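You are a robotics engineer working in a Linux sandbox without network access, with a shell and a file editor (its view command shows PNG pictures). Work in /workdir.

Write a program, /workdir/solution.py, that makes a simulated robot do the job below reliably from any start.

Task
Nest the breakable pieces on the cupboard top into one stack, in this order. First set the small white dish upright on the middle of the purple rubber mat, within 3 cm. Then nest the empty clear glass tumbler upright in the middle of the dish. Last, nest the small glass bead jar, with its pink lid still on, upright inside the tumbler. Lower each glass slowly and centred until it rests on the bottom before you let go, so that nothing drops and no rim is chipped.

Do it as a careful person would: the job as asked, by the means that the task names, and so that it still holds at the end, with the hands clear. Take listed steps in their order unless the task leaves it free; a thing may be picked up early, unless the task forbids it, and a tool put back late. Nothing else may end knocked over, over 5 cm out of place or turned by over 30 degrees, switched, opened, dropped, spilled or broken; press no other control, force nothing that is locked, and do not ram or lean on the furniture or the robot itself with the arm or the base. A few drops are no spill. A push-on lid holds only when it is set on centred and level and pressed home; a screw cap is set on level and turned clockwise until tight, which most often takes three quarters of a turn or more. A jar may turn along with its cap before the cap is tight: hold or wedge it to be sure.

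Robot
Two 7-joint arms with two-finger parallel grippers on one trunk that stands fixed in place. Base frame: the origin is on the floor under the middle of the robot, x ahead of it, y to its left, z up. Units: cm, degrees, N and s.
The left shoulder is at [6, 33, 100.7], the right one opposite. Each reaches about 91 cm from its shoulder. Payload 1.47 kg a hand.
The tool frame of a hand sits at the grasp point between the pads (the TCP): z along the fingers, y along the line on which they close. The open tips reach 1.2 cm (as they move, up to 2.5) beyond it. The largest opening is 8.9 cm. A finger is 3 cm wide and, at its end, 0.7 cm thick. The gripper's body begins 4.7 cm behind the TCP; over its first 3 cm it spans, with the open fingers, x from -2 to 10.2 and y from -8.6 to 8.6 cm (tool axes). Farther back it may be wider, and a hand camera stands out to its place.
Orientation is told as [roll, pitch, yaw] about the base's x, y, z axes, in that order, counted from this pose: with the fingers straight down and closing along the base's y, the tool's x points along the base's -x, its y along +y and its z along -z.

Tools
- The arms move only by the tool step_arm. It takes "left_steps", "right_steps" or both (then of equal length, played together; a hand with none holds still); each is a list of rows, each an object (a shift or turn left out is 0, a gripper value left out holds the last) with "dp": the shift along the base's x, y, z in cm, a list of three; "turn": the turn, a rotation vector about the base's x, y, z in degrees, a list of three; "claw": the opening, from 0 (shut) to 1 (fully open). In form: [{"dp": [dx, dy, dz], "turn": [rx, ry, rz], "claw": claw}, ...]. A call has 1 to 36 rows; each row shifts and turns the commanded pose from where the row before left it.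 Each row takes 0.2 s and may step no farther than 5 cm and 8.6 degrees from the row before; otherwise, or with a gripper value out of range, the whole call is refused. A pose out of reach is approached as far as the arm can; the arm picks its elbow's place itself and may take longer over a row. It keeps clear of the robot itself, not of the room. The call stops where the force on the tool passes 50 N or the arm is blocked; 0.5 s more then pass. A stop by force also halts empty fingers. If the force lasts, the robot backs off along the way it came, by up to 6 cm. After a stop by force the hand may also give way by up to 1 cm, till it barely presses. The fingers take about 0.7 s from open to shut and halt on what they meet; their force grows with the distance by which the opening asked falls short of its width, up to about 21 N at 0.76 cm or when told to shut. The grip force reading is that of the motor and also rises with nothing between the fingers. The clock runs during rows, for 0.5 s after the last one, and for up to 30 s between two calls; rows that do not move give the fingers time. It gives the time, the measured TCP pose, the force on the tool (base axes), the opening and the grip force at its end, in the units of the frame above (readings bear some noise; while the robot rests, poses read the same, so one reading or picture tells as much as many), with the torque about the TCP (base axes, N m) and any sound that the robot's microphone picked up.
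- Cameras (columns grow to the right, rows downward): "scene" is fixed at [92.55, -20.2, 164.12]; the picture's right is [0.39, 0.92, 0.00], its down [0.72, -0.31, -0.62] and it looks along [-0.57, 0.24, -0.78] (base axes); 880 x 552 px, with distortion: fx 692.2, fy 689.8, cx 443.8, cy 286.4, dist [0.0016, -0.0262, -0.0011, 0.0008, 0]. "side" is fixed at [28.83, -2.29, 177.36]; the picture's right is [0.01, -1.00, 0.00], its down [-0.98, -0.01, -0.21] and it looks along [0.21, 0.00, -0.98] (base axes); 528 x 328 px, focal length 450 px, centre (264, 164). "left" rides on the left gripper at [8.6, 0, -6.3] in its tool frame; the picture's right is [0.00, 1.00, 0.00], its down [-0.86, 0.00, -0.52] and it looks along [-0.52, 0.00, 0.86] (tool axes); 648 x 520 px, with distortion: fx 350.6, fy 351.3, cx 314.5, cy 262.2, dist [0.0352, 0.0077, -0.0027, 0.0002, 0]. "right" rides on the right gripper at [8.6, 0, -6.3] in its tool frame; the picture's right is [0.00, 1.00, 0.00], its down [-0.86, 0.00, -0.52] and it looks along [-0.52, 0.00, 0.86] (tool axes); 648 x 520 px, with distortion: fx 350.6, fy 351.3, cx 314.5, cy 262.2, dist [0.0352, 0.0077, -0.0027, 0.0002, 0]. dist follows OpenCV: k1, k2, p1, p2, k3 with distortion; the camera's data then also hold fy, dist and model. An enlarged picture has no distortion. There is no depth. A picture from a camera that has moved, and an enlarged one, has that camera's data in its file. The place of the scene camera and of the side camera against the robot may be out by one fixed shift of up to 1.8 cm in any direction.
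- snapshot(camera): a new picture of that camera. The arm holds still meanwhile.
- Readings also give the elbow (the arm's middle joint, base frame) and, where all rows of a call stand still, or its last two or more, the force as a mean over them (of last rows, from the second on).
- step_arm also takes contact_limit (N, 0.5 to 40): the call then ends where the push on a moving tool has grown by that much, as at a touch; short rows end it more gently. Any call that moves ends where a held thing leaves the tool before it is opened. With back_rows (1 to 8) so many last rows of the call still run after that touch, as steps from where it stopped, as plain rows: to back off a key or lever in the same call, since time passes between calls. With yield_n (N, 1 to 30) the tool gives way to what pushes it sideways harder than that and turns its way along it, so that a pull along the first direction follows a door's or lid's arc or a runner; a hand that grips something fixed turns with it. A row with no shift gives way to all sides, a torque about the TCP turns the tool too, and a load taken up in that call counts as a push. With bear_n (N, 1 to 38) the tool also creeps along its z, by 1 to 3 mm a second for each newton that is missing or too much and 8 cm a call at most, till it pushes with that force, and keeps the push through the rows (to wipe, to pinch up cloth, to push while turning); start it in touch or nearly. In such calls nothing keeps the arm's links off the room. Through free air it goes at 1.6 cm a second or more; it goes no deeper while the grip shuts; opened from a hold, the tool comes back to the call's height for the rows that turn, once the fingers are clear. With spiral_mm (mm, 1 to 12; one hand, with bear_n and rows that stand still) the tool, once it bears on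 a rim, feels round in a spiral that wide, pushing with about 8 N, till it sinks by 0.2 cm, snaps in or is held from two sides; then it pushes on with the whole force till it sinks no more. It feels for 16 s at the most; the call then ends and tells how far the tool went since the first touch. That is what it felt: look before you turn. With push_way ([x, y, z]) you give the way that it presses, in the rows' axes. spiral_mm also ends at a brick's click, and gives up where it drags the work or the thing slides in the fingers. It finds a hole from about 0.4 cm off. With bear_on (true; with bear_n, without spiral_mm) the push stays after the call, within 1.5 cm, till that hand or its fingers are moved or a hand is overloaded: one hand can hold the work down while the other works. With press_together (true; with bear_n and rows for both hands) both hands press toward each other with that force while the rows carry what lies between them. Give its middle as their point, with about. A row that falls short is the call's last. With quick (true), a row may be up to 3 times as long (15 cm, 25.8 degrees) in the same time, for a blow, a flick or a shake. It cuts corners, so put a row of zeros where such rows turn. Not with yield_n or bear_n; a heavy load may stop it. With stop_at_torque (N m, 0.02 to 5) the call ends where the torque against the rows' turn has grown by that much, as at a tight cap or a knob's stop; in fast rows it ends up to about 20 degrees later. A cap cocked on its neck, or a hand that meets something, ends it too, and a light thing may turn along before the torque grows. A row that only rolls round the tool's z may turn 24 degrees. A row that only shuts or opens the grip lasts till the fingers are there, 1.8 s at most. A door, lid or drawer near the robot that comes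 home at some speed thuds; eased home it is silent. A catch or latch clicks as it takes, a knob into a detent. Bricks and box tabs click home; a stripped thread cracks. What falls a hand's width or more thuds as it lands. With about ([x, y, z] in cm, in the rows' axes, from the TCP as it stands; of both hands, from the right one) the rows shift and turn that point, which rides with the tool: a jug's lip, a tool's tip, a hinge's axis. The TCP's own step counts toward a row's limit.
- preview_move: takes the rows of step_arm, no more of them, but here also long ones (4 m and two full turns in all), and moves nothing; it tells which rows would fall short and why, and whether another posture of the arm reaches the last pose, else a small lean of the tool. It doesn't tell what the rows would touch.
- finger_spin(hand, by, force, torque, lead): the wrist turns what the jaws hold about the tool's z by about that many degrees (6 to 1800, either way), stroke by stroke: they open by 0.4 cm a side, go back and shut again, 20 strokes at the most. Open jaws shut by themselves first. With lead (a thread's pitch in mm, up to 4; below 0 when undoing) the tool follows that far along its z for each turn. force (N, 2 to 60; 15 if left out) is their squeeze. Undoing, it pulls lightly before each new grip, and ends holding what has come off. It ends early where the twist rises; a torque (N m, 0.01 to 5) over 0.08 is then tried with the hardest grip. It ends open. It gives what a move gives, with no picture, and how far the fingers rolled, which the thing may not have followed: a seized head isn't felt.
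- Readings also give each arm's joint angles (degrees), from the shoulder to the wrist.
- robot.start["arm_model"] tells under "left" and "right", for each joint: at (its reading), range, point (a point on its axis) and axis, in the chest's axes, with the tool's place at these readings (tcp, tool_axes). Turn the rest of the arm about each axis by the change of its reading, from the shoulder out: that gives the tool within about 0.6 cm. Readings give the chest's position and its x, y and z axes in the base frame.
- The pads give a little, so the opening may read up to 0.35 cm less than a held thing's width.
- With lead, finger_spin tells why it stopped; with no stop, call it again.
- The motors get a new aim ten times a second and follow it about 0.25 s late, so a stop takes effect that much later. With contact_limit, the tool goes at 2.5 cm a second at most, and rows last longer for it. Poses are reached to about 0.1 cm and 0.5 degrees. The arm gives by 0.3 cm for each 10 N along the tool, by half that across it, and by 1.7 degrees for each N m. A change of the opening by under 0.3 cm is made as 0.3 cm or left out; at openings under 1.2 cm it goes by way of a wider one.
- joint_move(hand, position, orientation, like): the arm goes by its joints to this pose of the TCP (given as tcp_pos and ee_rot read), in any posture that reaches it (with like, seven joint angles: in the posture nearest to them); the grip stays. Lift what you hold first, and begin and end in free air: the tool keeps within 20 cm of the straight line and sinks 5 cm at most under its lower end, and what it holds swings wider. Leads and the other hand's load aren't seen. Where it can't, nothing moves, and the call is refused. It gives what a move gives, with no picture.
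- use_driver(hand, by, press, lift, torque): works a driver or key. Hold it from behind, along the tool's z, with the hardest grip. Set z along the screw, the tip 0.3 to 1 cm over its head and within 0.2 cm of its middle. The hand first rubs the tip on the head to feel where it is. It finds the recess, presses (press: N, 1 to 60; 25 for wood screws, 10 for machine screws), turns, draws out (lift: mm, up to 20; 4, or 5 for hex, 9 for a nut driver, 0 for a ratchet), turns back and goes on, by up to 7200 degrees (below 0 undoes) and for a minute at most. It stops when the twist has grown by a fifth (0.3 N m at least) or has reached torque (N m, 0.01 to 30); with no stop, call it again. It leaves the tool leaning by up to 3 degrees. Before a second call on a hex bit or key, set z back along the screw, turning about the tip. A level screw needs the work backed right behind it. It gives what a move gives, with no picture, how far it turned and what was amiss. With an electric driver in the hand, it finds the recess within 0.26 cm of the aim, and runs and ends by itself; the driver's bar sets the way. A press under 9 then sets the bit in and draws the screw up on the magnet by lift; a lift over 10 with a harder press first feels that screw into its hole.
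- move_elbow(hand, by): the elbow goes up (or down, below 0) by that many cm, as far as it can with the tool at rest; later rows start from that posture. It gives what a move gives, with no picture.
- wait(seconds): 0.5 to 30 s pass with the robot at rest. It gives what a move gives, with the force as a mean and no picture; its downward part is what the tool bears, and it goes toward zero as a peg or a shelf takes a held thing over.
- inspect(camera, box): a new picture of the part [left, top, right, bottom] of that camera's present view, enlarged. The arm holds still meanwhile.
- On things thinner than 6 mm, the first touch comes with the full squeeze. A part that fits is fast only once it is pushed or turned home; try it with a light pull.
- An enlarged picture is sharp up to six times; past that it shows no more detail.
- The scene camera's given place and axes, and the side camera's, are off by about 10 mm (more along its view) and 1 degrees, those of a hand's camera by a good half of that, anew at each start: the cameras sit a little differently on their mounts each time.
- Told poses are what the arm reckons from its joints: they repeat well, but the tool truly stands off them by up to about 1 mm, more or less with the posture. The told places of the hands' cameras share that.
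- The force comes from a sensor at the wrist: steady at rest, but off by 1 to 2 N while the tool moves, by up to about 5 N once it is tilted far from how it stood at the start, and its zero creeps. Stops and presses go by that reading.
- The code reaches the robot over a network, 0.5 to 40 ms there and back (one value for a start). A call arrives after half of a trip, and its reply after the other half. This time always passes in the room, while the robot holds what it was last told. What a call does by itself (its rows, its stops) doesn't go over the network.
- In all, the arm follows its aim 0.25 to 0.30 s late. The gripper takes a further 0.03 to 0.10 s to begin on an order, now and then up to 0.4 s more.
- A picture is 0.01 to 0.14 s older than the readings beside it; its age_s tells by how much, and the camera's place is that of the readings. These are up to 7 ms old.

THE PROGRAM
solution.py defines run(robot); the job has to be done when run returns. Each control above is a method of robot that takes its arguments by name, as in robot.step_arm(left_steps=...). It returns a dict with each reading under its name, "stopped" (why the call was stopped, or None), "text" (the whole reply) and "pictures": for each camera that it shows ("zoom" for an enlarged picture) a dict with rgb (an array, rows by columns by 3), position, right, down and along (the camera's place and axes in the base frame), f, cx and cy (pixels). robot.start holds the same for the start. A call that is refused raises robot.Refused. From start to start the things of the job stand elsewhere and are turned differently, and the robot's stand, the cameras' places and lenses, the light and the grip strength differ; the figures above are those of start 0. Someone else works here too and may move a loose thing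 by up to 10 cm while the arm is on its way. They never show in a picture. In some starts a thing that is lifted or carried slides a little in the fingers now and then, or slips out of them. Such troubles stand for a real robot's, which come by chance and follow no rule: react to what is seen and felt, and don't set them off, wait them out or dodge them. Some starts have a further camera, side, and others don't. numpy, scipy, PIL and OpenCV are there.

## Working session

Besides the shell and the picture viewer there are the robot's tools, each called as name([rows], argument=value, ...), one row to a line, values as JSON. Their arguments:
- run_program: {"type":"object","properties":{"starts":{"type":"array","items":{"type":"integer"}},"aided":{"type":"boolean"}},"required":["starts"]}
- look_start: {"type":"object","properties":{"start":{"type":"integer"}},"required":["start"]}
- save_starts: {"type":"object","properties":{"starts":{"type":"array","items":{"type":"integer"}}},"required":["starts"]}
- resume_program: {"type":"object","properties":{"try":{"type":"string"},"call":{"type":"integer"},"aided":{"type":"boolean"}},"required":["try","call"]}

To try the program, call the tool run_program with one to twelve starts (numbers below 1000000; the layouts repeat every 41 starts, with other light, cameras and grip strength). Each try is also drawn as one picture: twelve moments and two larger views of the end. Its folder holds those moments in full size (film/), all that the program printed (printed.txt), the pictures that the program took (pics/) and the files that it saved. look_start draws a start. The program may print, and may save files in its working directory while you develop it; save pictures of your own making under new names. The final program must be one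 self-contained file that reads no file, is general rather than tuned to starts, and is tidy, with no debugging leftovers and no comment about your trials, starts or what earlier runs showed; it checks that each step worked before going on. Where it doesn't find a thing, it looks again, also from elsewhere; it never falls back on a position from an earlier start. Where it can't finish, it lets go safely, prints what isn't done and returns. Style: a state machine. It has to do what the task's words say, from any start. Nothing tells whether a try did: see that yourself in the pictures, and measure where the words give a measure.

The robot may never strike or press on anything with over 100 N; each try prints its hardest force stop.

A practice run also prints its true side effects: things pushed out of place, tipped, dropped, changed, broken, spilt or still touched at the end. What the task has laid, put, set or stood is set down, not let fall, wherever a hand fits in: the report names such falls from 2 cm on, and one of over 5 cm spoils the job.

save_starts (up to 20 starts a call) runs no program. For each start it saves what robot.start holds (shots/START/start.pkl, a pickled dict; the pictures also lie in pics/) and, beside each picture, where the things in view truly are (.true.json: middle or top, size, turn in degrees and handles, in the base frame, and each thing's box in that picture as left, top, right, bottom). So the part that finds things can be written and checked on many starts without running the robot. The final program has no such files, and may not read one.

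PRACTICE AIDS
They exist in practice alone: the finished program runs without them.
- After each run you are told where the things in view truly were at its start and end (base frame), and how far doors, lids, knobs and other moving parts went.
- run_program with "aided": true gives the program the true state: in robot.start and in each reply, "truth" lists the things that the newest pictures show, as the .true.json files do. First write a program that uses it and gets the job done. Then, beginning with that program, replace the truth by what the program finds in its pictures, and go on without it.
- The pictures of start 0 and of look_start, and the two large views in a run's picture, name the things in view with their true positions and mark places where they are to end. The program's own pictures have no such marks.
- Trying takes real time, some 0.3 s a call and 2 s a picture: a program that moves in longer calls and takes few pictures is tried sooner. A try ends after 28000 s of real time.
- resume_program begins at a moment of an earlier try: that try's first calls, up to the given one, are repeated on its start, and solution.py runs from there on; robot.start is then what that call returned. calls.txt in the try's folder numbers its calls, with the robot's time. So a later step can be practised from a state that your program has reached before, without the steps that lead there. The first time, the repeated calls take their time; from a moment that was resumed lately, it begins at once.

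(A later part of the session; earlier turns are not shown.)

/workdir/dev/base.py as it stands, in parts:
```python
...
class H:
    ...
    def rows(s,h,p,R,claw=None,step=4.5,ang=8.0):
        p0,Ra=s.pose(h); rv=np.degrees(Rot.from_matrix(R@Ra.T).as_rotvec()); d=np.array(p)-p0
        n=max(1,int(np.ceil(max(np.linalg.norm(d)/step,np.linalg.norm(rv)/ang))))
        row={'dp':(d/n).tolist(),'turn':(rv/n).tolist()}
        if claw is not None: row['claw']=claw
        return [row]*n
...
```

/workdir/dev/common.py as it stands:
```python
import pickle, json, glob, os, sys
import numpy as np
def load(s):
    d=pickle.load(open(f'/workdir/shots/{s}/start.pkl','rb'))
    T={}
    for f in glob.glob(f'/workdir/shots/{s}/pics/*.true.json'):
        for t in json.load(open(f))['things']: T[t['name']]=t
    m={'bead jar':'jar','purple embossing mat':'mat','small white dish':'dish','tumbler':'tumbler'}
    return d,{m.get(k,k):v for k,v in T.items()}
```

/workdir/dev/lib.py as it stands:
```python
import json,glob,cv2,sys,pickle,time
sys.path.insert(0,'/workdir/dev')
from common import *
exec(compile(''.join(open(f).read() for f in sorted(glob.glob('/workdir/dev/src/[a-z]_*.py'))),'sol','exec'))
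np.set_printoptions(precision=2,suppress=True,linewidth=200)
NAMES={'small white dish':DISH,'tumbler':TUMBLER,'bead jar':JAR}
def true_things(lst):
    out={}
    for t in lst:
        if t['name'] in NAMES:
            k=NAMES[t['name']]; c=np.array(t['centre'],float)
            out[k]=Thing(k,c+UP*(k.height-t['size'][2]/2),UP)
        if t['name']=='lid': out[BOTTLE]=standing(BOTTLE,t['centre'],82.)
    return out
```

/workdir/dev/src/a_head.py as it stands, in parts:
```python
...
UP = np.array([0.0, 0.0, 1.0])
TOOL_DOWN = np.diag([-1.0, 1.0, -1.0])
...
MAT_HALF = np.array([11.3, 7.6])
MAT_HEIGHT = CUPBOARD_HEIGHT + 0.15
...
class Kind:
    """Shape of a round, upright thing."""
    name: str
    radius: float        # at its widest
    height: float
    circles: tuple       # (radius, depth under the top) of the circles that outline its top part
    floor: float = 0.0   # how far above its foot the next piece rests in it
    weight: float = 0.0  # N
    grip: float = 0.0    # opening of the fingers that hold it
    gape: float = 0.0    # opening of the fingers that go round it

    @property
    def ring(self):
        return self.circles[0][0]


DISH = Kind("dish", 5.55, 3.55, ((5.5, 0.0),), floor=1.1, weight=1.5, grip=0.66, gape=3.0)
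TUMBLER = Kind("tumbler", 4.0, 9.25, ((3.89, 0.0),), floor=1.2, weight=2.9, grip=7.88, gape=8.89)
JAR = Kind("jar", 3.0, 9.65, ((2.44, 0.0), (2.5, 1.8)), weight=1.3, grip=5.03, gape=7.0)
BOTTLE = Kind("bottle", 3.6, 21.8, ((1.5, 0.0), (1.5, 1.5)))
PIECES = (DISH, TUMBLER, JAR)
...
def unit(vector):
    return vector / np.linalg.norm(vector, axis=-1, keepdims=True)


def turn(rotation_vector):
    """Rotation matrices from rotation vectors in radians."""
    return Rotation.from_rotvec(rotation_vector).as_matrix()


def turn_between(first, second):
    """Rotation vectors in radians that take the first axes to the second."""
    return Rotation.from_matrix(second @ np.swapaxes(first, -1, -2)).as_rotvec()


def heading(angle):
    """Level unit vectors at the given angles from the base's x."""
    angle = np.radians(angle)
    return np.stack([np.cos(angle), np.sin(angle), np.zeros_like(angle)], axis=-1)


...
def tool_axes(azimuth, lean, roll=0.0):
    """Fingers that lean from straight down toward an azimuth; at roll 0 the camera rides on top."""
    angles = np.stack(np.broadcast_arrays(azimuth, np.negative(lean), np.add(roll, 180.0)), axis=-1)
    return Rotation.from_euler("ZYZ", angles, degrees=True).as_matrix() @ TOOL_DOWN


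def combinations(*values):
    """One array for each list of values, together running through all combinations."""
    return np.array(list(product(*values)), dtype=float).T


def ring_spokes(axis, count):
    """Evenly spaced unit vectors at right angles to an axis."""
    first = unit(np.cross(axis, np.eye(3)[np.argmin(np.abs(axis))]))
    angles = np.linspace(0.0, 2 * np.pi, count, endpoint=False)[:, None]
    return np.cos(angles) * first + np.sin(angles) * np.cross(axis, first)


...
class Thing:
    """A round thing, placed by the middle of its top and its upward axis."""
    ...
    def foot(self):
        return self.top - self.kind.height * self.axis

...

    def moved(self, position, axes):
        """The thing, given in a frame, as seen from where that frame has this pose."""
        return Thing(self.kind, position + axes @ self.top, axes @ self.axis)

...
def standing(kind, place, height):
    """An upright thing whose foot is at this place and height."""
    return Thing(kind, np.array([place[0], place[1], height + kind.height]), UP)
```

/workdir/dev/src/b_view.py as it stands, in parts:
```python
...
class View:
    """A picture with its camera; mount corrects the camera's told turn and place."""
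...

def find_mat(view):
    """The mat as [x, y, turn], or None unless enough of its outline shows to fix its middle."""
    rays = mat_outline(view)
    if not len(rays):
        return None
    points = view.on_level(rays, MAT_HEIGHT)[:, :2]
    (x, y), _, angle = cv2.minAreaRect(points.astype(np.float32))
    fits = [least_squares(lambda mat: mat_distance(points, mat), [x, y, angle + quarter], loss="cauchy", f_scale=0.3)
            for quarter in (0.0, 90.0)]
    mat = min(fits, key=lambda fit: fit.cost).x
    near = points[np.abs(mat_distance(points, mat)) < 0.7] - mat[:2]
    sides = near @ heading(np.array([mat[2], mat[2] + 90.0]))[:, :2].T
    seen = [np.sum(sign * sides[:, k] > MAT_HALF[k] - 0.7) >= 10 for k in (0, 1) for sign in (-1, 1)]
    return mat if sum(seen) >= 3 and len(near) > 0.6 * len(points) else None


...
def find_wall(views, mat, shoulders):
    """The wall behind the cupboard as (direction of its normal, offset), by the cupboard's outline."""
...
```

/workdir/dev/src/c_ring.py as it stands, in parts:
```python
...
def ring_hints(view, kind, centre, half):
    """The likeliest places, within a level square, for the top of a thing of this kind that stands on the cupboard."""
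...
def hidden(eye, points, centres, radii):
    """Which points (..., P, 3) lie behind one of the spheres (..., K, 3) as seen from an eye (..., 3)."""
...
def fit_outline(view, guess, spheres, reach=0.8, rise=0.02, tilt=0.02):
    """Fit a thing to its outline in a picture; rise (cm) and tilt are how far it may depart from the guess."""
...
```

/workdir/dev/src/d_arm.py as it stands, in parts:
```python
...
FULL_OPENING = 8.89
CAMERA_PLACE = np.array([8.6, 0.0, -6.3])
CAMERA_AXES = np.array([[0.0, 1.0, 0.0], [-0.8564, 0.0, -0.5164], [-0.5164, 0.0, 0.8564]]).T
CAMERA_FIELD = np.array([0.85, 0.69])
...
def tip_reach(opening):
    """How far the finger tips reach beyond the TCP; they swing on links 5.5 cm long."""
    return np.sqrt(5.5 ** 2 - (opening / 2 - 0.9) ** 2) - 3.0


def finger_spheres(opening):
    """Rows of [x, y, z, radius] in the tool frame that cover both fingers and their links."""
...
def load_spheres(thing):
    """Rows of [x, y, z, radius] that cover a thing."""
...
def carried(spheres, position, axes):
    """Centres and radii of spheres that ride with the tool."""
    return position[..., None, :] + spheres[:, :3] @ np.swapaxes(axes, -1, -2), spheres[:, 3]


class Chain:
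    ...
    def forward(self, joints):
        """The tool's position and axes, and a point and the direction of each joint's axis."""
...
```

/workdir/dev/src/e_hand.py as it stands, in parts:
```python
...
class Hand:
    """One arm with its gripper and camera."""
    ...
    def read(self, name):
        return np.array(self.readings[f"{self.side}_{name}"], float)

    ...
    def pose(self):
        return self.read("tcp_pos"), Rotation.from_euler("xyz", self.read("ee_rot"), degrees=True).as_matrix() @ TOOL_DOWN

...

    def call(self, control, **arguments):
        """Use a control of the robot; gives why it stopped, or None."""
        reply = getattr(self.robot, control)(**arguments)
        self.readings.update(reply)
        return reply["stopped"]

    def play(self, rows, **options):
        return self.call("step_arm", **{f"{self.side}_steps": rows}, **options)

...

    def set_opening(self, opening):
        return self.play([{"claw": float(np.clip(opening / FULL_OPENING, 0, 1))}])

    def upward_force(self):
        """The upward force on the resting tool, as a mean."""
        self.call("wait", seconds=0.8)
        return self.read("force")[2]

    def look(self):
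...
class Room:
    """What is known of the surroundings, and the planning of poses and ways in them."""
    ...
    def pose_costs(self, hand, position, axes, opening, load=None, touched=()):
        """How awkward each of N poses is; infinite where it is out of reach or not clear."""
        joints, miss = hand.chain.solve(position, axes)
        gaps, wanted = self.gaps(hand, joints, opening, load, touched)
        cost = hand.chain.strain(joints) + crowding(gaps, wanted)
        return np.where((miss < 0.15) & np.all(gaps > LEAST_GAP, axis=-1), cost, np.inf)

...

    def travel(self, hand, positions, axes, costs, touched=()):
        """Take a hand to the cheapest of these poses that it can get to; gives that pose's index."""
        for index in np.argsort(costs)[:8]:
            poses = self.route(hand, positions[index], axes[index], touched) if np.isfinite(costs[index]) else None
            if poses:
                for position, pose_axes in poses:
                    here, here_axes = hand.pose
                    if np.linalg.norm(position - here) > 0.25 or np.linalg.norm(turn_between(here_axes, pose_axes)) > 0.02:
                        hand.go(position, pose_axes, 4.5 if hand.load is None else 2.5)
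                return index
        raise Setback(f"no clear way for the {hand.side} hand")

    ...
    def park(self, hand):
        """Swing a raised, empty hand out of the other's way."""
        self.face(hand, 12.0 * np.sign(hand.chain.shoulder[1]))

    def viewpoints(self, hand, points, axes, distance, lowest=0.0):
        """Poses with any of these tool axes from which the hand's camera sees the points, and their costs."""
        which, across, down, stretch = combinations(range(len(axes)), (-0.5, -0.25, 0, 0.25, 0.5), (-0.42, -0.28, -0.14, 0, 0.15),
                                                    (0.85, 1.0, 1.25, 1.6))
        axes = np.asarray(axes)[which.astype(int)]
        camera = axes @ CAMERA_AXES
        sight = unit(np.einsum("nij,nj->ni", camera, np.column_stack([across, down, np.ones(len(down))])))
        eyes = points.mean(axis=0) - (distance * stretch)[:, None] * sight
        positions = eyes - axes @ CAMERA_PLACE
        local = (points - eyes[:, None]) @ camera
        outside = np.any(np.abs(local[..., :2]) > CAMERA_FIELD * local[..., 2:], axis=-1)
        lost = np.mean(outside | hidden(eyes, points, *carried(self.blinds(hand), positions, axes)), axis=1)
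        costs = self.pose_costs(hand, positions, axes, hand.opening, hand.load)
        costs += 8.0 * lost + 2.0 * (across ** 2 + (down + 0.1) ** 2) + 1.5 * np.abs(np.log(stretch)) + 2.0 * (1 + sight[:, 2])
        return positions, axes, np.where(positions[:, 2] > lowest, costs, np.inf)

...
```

```bash
cd /workdir && cat >> dev/src/c_ring.py <<'EOF'
def search(view, kind, centre, half, spheres):
    """The best sighting of a thing of this kind that stands within a square on the cupboard, or None."""
    sightings = [fit_outline(view, Thing(kind, top, UP), spheres) for top in ring_hints(view, kind, centre, half)]
    best = max(sightings, key=lambda sighting: sighting.support, default=None)
    return best if best and best.support >= 0.55 else None


EOF
python - <<'EOF'
s=open('dev/src/e_hand.py').read()
a=s.index("    def viewpoints")
s=s[:a]+'''    def viewpoints(self, hand, points, axes, distance, lowest):
        """Poses with any of these tool axes from which the hand's camera sees the points, and their costs."""
        which, across, down, stretch = combinations(range(len(axes)), (-0.5, -0.25, 0, 0.25, 0.5),
                                                    (-0.42, -0.28, -0.14, 0, 0.15), (0.85, 1.0, 1.25, 1.6))
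        axes = np.asarray(axes)[which.astype(int)]
        sight = unit(np.einsum("nij,nj->ni", axes @ CAMERA_AXES, np.column_stack([across, down, np.ones(len(down))])))
        positions = points.mean(axis=0) - (distance * stretch)[:, None] * sight - axes @ CAMERA_PLACE
        costs = self.pose_costs(hand, positions, axes, hand.opening, hand.load)
        costs += 8.0 * unseen_share(points, positions, axes, hand.blinds)
        costs += 2.0 * (across ** 2 + (down + 0.1) ** 2) + 1.5 * np.abs(np.log(stretch)) + 2.0 * (1 + sight[:, 2])
        return positions, axes, np.where(positions[:, 2] > lowest, costs, np.inf)


def unseen_share(points, positions, axes, blinds):
    """For each pose of a hand, the share of the points that is hidden from its camera or out of its picture."""
    eyes = positions + axes @ CAMERA_PLACE
    local = (points - eyes[:, None]) @ axes @ CAMERA_AXES
    outside = np.any(np.abs(local[..., :2]) > CAMERA_FIELD * local[..., 2:], axis=-1)
    return np.mean(outside | hidden(eyes, points, *carried(blinds, positions, axes)), axis=1)


'''
s=s.replace('''    def call(self, control''','''    @property
    def blinds(self):
        """Spheres in the tool frame that hide things from the hand's camera."""
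        fingers = finger_spheres(self.opening)
        return fingers if self.load is None else np.vstack([fingers, load_spheres(self.load)])

    def call(self, control''')
s=s.replace('''    def set_opening(self, opening):
        return self.play([{"claw": float(np.clip(opening / FULL_OPENING, 0, 1))}])
''','''    def set_opening(self, opening, rows=1):
        """Bring the fingers to an opening, evenly over some rows."""
        openings = np.linspace(self.opening, opening, rows + 1)[1:]
        self.play([{"claw": float(np.clip(each / FULL_OPENING, 0, 1))} for each in openings] + [{}] * 2)

    def creep(self, shift, pace, limit):
        """Shift at pace cm a row, ending early once the push on the tool grows by limit N; gives whether it did."""
        count = int(np.linalg.norm(shift) / pace) + 1
        for first in range(0, count, 34):
            if self.play([{"dp": (shift / count).tolist()}] * min(34, count - first) + [{}] * 2, contact_limit=limit):
                return True
        return False
''')
s=s.replace('''    def upward_force(self):
        """The upward force on the resting tool, as a mean."""
        self.call("wait", seconds=0.8)
        return self.read("force")[2]
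''','''    def force(self):
        """The force on the resting tool, as a mean."""
        self.call("wait", seconds=0.6)
        return self.read("force")
''')
s=s.replace('''    def travel(self, hand, positions, axes, costs, touched=()):
        """Take a hand to the cheapest of these poses that it can get to; gives that pose's index."""
        for index in np.argsort(costs)[:8]:''','''    def travel(self, hand, positions, axes, costs, touched=()):
        """Take a hand to the cheapest of these poses that it can get to; gives that pose's index."""
        costs = costs + 0.3 * np.linalg.norm(turn_between(hand.pose[1], axes), axis=-1)
        for index in np.argsort(costs)[:12]:''')
open('dev/src/e_hand.py','w').write(s)
s=open('dev/src/a_head.py').read()
s=s.replace('''    def moved(self, position, axes):''','''    @property
    def rim(self):
        return self.top + self.kind.ring * ring_spokes(self.axis, 16)

    def apart(self, place):
        """The level distance from the middle of its top to a place."""
        return np.linalg.norm(self.top[:2] - place[:2])

    def moved(self, position, axes):''')
s=s.replace('''def combinations(''','''def spins(step):
    """Turns about the vertical, all round."""
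    return turn(np.radians(np.arange(0.0, 360.0, step))[:, None] * UP)


def righted(axes, load):
    """The tool axes nearest to these with which a load stands upright."""
    return Rotation.align_vectors(UP, axes @ load.axis)[0].as_matrix() @ axes


def combinations(''')
s=s.replace('''    return Thing(kind, np.array([place[0], place[1], height + kind.height]), UP)
''','''    return Thing(kind, np.array([place[0], place[1], height + kind.height]), UP)


def nested(kind, base):
    """A thing that stands in the middle of another."""
    return standing(kind, base.top, base.foot[2] + base.kind.floor)
''')
open('dev/src/a_head.py','w').write(s)
s=open('dev/src/b_view.py').read()
s=s.replace('''def find_mat(view):''','''def mat_points(mat):
    """Points of a coarse grid that spans the mat with a margin."""
    shares = combinations((-1.15, 0.0, 1.15), (-1.15, 0.0, 1.15)).T
    return np.append(mat[:2], MAT_HEIGHT) + shares * MAT_HALF @ heading(np.array([mat[2], mat[2] + 90.0]))


def find_mat(view):''')
open('dev/src/b_view.py','w').write(s)
EOF
cat > dev/src/f_grasp.py <<'EOF'
# ---------------------------------------------------------------- grasps

HALF_FINGER = 1.5
DISH_FLARE = 22.0
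STANDOFF = 10.0     # back from the grasp, to look
LIFT = 3.5
HOVER = 2.0         # of a load's foot above what it is to go into


@dataclass
class Grasps:
    """Ways to hold a piece: the TCP's place from the middle of its top, the tool's axes and its way in."""
    offsets: np.ndarray
    axes: np.ndarray
    entries: np.ndarray
    costs: np.ndarray


def dish_grasps():
    """Pinches of the flared wall, 2 cm deep, with the fingers swung sideways along it by more or less."""
    roll, swing = combinations((90, -90), np.radians([0, 15, -15, 30, -30, 45, -45]))
    square = tool_axes(0.0, DISH_FLARE, roll)
    along, down = square[..., 0], square[..., 2]
    deepest = tip_reach(DISH.grip) * np.cos(swing) + HALF_FINGER * np.abs(np.sin(swing))
    offsets = [DISH.grip / 2 - DISH.ring, 0, 0] + (2.0 - deepest)[:, None] * down - 0.8 * np.sin(swing)[:, None] * along
    return Grasps(offsets, square @ turn(swing[:, None] * [0, 1, 0]), down, 3.0 * swing ** 2)


def tumbler_grasps():
    """Grips across the mouth, as deep as the palm allows."""
    lean, roll = combinations(np.radians(np.arange(0, 61, 10)), (0, 180))
    axes = tool_axes(0.0, np.degrees(lean), roll)
    depth = np.minimum(2.4, TUMBLER.radius * (1.05 - np.sin(lean)) / np.cos(lean))
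    return Grasps(-depth[:, None] * UP, axes, axes[..., 2], 2.0 * lean ** 2 + (roll > 0) * (0.7 + 2.0 * lean))


def jar_grasps():
    """Grips of the lid that keep the fingers' lowest corners above the tumbler's rim in the end."""
    lean, roll = combinations(np.radians(np.arange(0, 61, 10)), (0, 180))
    axes = tool_axes(0.0, np.degrees(lean), roll)
    corner = tip_reach(JAR.grip) * axes[..., 2] + HALF_FINGER * np.cross([0, 1, 0], axes[..., 2])
    behind = np.minimum(0.5 / np.tan(2 * lean + 1e-6), HALF_FINGER)
    offsets = -1.3 * UP - behind[:, None] * [1, 0, 0] - corner
    return Grasps(offsets, axes, axes[..., 2], 2.5 * lean ** 2 + (roll > 0) * (0.7 + 2.0 * lean))


GRASPS = {DISH: dish_grasps(), TUMBLER: tumbler_grasps(), JAR: jar_grasps()}


def rated_grasps(room, hand, thing, goal, below):
    """The grasps from all sides, at what they cost a hand to take the thing and to set it at its goal."""
    kind, plain, turns = thing.kind, GRASPS[thing.kind], spins(10.0)
    offsets, entries = (np.einsum("sij,gj->gsi", turns, each).reshape(-1, 3) for each in (plain.offsets, plain.entries))
    axes = (turns @ plain.axes[:, None]).reshape(-1, 3, 3)

    def costs_at(positions, touched):
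        return room.pose_costs(hand, positions, axes, kind.gape, touched=touched)

    taking, setting, looking = thing.top + offsets, goal.top + offsets, thing.top + offsets - STANDOFF * entries
    take = costs_at(taking, (kind,)) + 0.3 * (costs_at(taking + LIFT * UP, (kind,)) + costs_at(looking, (kind,)))
    take += 4.0 * unseen_share(thing.rim, looking, axes, finger_spheres(kind.gape))
    put = costs_at(setting, (kind, *below)) + 0.3 * costs_at(setting + STANDOFF * UP, (kind, *below))
    put = put.reshape(-1, len(turns)).min(axis=1)
    return Grasps(offsets, axes, entries, take + np.repeat(put + plain.costs, len(turns)))


EOF
cat > dev/t_plan.py <<'EOF'
from lib import *
import types
def world(s):
    d,T=load(s)
    views={k:View(p) for k,p in d['pictures'].items()}
    robot=types.SimpleNamespace(start=d); readings=dict(d)
    hands=[Hand(robot,x,readings) for x in('left','right')]; room=Room(hands)
    room.mat=np.array(T['mat']['centre'][:2]+[T['mat']['yaw']+90])
    w=find_wall(list(views.values()),room.mat,np.array([h.chain.shoulder for h in hands]))
    a=round(w[0]/45)*45.; p=np.append(room.mat[:2],0); p=p+heading(w[0])*(w[1]-p@heading(w[0]))
    room.wall=(a,round((p@heading(a)-.5)/5)*5.)
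    room.things={k:standing(k,T[k.name]['centre'],82.) for k in PIECES}
    room.things[BOTTLE]=standing(BOTTLE,heading(a)*(room.wall[1]-8)+heading(a-90)*(74 if a<90 else 84),82.)
    def setq(h,q):
        p,R=h.chain.forward(q)[:2]; readings[h.side+'_tcp_pos']=p; readings[h.side+'_joint angles']=np.degrees(q)
        readings[h.side+'_ee_rot']=Rotation.from_matrix(R@TOOL_DOWN).as_euler('xyz',degrees=True)
    for h in hands:
        h.call=lambda c,h=h,**k:setq(h,np.radians(k['like']))
        room.park(h)
    return room,hands
if __name__=='__main__':
  for s in map(int,sys.argv[1:]):
    room,hands=world(s); line=f'{s:2d} wall {room.wall[0]:.0f},{room.wall[1]:.0f} '; t0=time.time()
    for i,k in enumerate(PIECES):
        goal=standing(k,room.mat,MAT_HEIGHT) if i==0 else nested(k,room.things[PIECES[i-1]])
        G=[rated_grasps(room,h,room.things[k],goal,PIECES[:i]) for h in hands]
        j=int(np.argmin([g.costs.min() for g in G])); g=G[j]; b=g.costs.argmin(); z=g.axes[b][:,2]
        line+=f'| {k.name} {"LR"[j]} c{g.costs[b]:5.1f} o{G[1-j].costs.min():5.1f} cls{b//36:2d} az{b%36*10:3d} lean{np.degrees(np.arccos(-z[2])):3.0f} n{np.isfinite(g.costs).sum():3d} '
        room.things[k]=goal
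    print(line,'%.1fs'%(time.time()-t0),flush=True)
EOF
cd dev; export OMP_NUM_THREADS=1; (python t_plan.py $(seq 0 20) > /tmp/p1 & python t_plan.py $(seq 21 40) > /tmp/p2; wait); cat /tmp/p1 /tmp/p2
```

```text
 0 wall 45,65 | dish R c  0.4 o  0.4 cls 9 az330 lean 26 n404 | tumbler L c  0.0 o  0.2 cls 0 az100 lean  0 n262 | jar L c  1.0 o  1.2 cls 6 az  0 lean 30 n 74  1.4s
 1 wall 45,75 | dish L c  0.4 o  0.4 cls 2 az350 lean 26 n125 | tumbler L c  0.0 o  1.0 cls 0 az210 leannan n221 | jar L c  2.2 o  inf cls10 az 20 lean 50 n 31  1.4s
 2 wall 45,80 | dish R c  0.4 o  0.4 cls 9 az 10 lean 26 n175 | tumbler L c  0.1 o  3.9 cls 2 az  0 lean 10 n213 | jar L c  3.9 o  inf cls12 az 10 lean 60 n 14  1.4s
 3 wall 45,70 | dish L c  0.4 o  0.4 cls 9 az330 lean 26 n126 | tumbler L c  1.0 o  1.0 cls 8 az 30 lean 40 n 74 | jar R c  0.3 o  4.8 cls 4 az  0 lean 20 n122  1.4s
 4 wall 45,80 | dish R c  0.4 o  7.8 cls 2 az 40 lean 26 n127 | tumbler L c  1.8 o  inf cls10 az 50 lean 50 n 52 | jar R c  0.1 o  0.3 cls 2 az  0 lean 10 n247  1.4s
 5 wall 45,75 | dish L c  0.4 o  0.4 cls 9 az290 lean 26 n103 | tumbler L c  0.0 o  0.5 cls 0 az 30 lean  0 n245 | jar L c  0.3 o  0.3 cls 4 az  0 lean 20 n117  1.4s
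 6 wall 45,80 | dish L c  0.4 o  0.4 cls 9 az300 lean 26 n117 | tumbler L c  0.2 o  3.9 cls 4 az  0 lean 20 n118 | jar R c  3.5 o  inf cls12 az 10 lean 60 n  7  1.4s
 7 wall 45,70 | dish R c  0.4 o  3.3 cls 2 az  0 lean 26 n162 | tumbler R c  1.8 o  1.8 cls10 az 40 lean 50 n 28 | jar R c  1.5 o  1.9 cls 8 az 20 lean 40 n 44  1.4s
 8 wall 90,50 | dish R c  0.4 o  0.4 cls 2 az 20 lean 26 n147 | tumbler L c  0.0 o  0.2 cls 0 az  0 lean  0 n280 | jar L c  9.7 o  inf cls12 az 90 lean 60 n 15  1.4s
 9 wall 45,75 | dish R c  0.4 o  inf cls 2 az320 lean 26 n167 | tumbler L c  3.3 o  3.5 cls10 az330 lean 50 n 20 | jar L c  0.7 o  2.8 cls 6 az  0 lean 30 n 59  1.5s
10 wall 45,70 | dish R c  0.4 o  0.4 cls 9 az350 lean 26 n198 | tumbler L c  0.0 o  0.5 cls 0 az100 lean  0 n195 | jar L c  0.0 o  0.1 cls 0 az  0 lean  0 n283  1.5s
11 wall 45,80 | dish L c  0.4 o  0.4 cls 9 az330 lean 26 n137 | tumbler L c  0.0 o  1.8 cls 0 az  0 lean  0 n270 | jar L c  1.6 o  inf cls 8 az340 lean 40 n 40  1.5s
12 wall 45,70 | dish R c  0.4 o  1.9 cls 9 az 30 lean 26 n163 | tumbler R c  1.8 o  1.8 cls10 az 40 lean 50 n 40 | jar R c  1.2 o  3.1 cls 8 az  0 lean 40 n 60  1.5s
13 wall 45,80 | dish R c  0.4 o  1.2 cls 2 az 50 lean 26 n 72 | tumbler L c  1.3 o  inf cls 8 az 20 lean 40 n 39 | jar R c  0.4 o  inf cls 4 az 10 lean 20 n107  1.4s
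14 wall 45,75 | dish L c  0.4 o  0.4 cls 2 az300 lean 26 n152 | tumbler L c  0.5 o  1.8 cls 6 az  0 lean 30 n165 | jar R c  1.2 o  1.9 cls 6 az 20 lean 30 n 68  1.4s
15 wall 45,75 | dish R c  0.4 o  0.4 cls 2 az130 lean 26 n194 | tumbler L c  0.1 o  0.5 cls 2 az  0 lean 10 n235 | jar L c  0.7 o  1.2 cls 6 az  0 lean 30 n 81  1.4s
16 wall 45,75 | dish R c  0.4 o  0.4 cls 2 az 10 lean 26 n178 | tumbler L c  2.3 o  5.5 cls10 az 50 lean 50 n 55 | jar R c  1.9 o  inf cls10 az  0 lean 50 n 38  1.5s
17 wall 45,80 | dish R c  0.4 o  1.6 cls 2 az 30 lean 26 n151 | tumbler L c  3.8 o  inf cls10 az 40 lean 50 n 37 | jar L c  0.8 o  1.9 cls 6 az340 lean 30 n 66  1.5s
18 wall 45,65 | dish R c  0.4 o  inf cls 2 az  0 lean 26 n161 | tumbler L c  1.8 o  2.0 cls 5 az 10 lean 20 n 32 | jar R c  0.1 o  0.3 cls 2 az 20 lean 10 n157  1.5s
19 wall 45,85 | dish L c  0.4 o  0.4 cls 2 az  0 lean 26 n116 | tumbler L c  0.2 o  inf cls 4 az  0 lean 20 n107 | jar L c  2.0 o  3.6 cls10 az340 lean 50 n 21  1.4s
20 wall 45,75 | dish R c  0.4 o  0.4 cls 9 az 20 lean 26 n104 | tumbler L c  0.0 o  0.1 cls 0 az  0 lean  0 n281 | jar R c  1.2 o  inf cls 8 az  0 lean 40 n 64  1.4s
21 wall 45,70 | dish L c  0.4 o  0.4 cls 9 az280 lean 26 n140 | tumbler L c  0.0 o  0.2 cls 0 az  0 lean  0 n289 | jar L c  5.6 o  5.8 cls10 az 40 lean 50 n 19  1.4s
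22 wall 45,80 | dish L c  0.4 o  0.4 cls 2 az290 lean 26 n168 | tumbler L c  0.0 o  4.1 cls 0 az240 lean  0 n243 | jar L c  0.1 o  5.2 cls 2 az350 lean 10 n127  1.4s
23 wall 45,75 | dish R c  0.4 o  1.5 cls 2 az 10 lean 26 n173 | tumbler L c  0.7 o  1.0 cls 6 az340 lean 30 n 41 | jar L c  0.1 o  0.7 cls 2 az  0 lean 10 n149  1.4s
24 wall 45,80 | dish R c  0.4 o  0.4 cls 9 az  0 lean 26 n173 | tumbler L c  0.1 o  3.8 cls 2 az  0 lean 10 n141 | jar L c  1.7 o  3.8 cls 8 az340 lean 40 n 37  1.3s
25 wall 45,80 | dish R c  0.4 o  1.1 cls 2 az  0 lean 26 n156 | tumbler L c  1.2 o  inf cls 8 az340 lean 40 n 44 | jar R c  2.7 o  inf cls10 az 10 lean 50 n 18  1.3s
26 wall 45,80 | dish R c  0.4 o  0.4 cls 2 az 30 lean 26 n178 | tumbler L c  0.2 o  inf cls 4 az  0 lean 20 n119 | jar L c  2.4 o  inf cls10 az340 lean 50 n 20  1.4s
27 wall 45,85 | dish R c  0.4 o  2.5 cls 2 az 10 lean 26 n151 | tumbler L c  0.1 o  2.0 cls 2 az  0 lean 10 n161 | jar L c  2.0 o  inf cls10 az340 lean 50 n 21  1.4s
28 wall 45,65 | dish R c  0.4 o  inf cls 2 az 10 lean 26 n187 | tumbler R c  1.5 o  1.5 cls 8 az 60 lean 40 n 77 | jar R c  0.7 o  1.2 cls 6 az  0 lean 30 n 89  1.4s
29 wall 0,70 | dish R c  0.4 o  inf cls 9 az 50 lean 26 n470 | tumbler R c  0.0 o  inf cls 0 az130 lean  0 n271 | jar R c  5.5 o  inf cls10 az340 lean 50 n 24  1.4s
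30 wall 45,80 | dish L c  0.4 o  0.4 cls 2 az350 lean 26 n145 | tumbler L c  0.0 o  1.0 cls 0 az  0 lean  0 n263 | jar L c  0.7 o  1.9 cls 6 az  0 lean 30 n 85  1.5s
31 wall 45,85 | dish R c  0.4 o  inf cls 9 az330 lean 26 n122 | tumbler L c  0.0 o  5.0 cls 0 az  0 lean  0 n252 | jar L c  1.9 o  inf cls10 az340 lean 50 n 24  1.5s
32 wall 45,70 | dish R c  0.4 o  0.4 cls 2 az 40 lean 26 n210 | tumbler L c  0.0 o  0.3 cls 0 az  0 lean  0 n257 | jar R c  0.0 o  0.1 cls 0 az 40 lean  0 n264  1.5s
33 wall 45,70 | dish R c  0.4 o  inf cls 9 az350 lean 26 n154 | tumbler L c  6.6 o  7.4 cls10 az350 lean 50 n 10 | jar R c  0.5 o  1.2 cls 4 az 20 lean 20 n103  1.5s
34 wall 90,55 | dish R c  0.4 o  0.4 cls 2 az 40 lean 26 n114 | tumbler L c  0.0 o  1.0 cls 0 az  0 lean  0 n313 | jar L c  5.0 o  inf cls10 az 90 lean 50 n 18  1.5s
35 wall 45,80 | dish R c  0.4 o  0.4 cls 9 az  0 lean 26 n131 | tumbler L c  0.4 o  inf cls 4 az  0 lean 20 n172 | jar L c  1.2 o  3.0 cls 8 az330 lean 40 n 52  1.5s
36 wall 45,70 | dish R c  0.4 o  0.4 cls 9 az350 lean 26 n185 | tumbler L c  0.0 o  0.5 cls 0 az100 lean  0 n252 | jar R c  1.3 o  2.8 cls 8 az 20 lean 40 n 46  1.5s
37 wall 45,65 | dish R c  0.4 o  0.4 cls 9 az 10 lean 26 n159 | tumbler L c  0.0 o  0.1 cls 0 az  0 lean  0 n256 | jar R c  5.6 o  inf cls12 az 40 lean 60 n 14  1.5s
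38 wall 45,80 | dish R c  0.4 o  3.5 cls 2 az  0 lean 26 n150 | tumbler L c  0.1 o  0.2 cls 2 az  0 lean 10 n151 | jar L c  1.2 o  1.9 cls 8 az330 lean 40 n 50  1.5s
39 wall 45,70 | dish R c  0.4 o  0.4 cls 9 az 80 lean 26 n172 | tumbler R c  2.1 o  2.1 cls10 az 50 lean 50 n 40 | jar L c  0.8 o  1.2 cls 6 az340 lean 30 n 63  1.5s
40 wall 45,70 | dish R c  0.4 o  0.4 cls 2 az 40 lean 26 n145 | tumbler L c  0.1 o  0.5 cls 2 az  0 lean 10 n217 | jar R c  2.8 o  3.0 cls12 az 20 lean 60 n 17  1.4s/workdir/dev/t_plan.py:28: RuntimeWarning: invalid value encountered in arccos
  line+=f'| {k.name} {"LR"[j]} c{g.costs[b]:5.1f} o{G[1-j].costs.min():5.1f} cls{b//36:2d} az{b%36*10:3d} lean{np.degrees(np.arccos(-z[2])):3.0f} n{np.isfinite(g.costs).sum():3d} '
```

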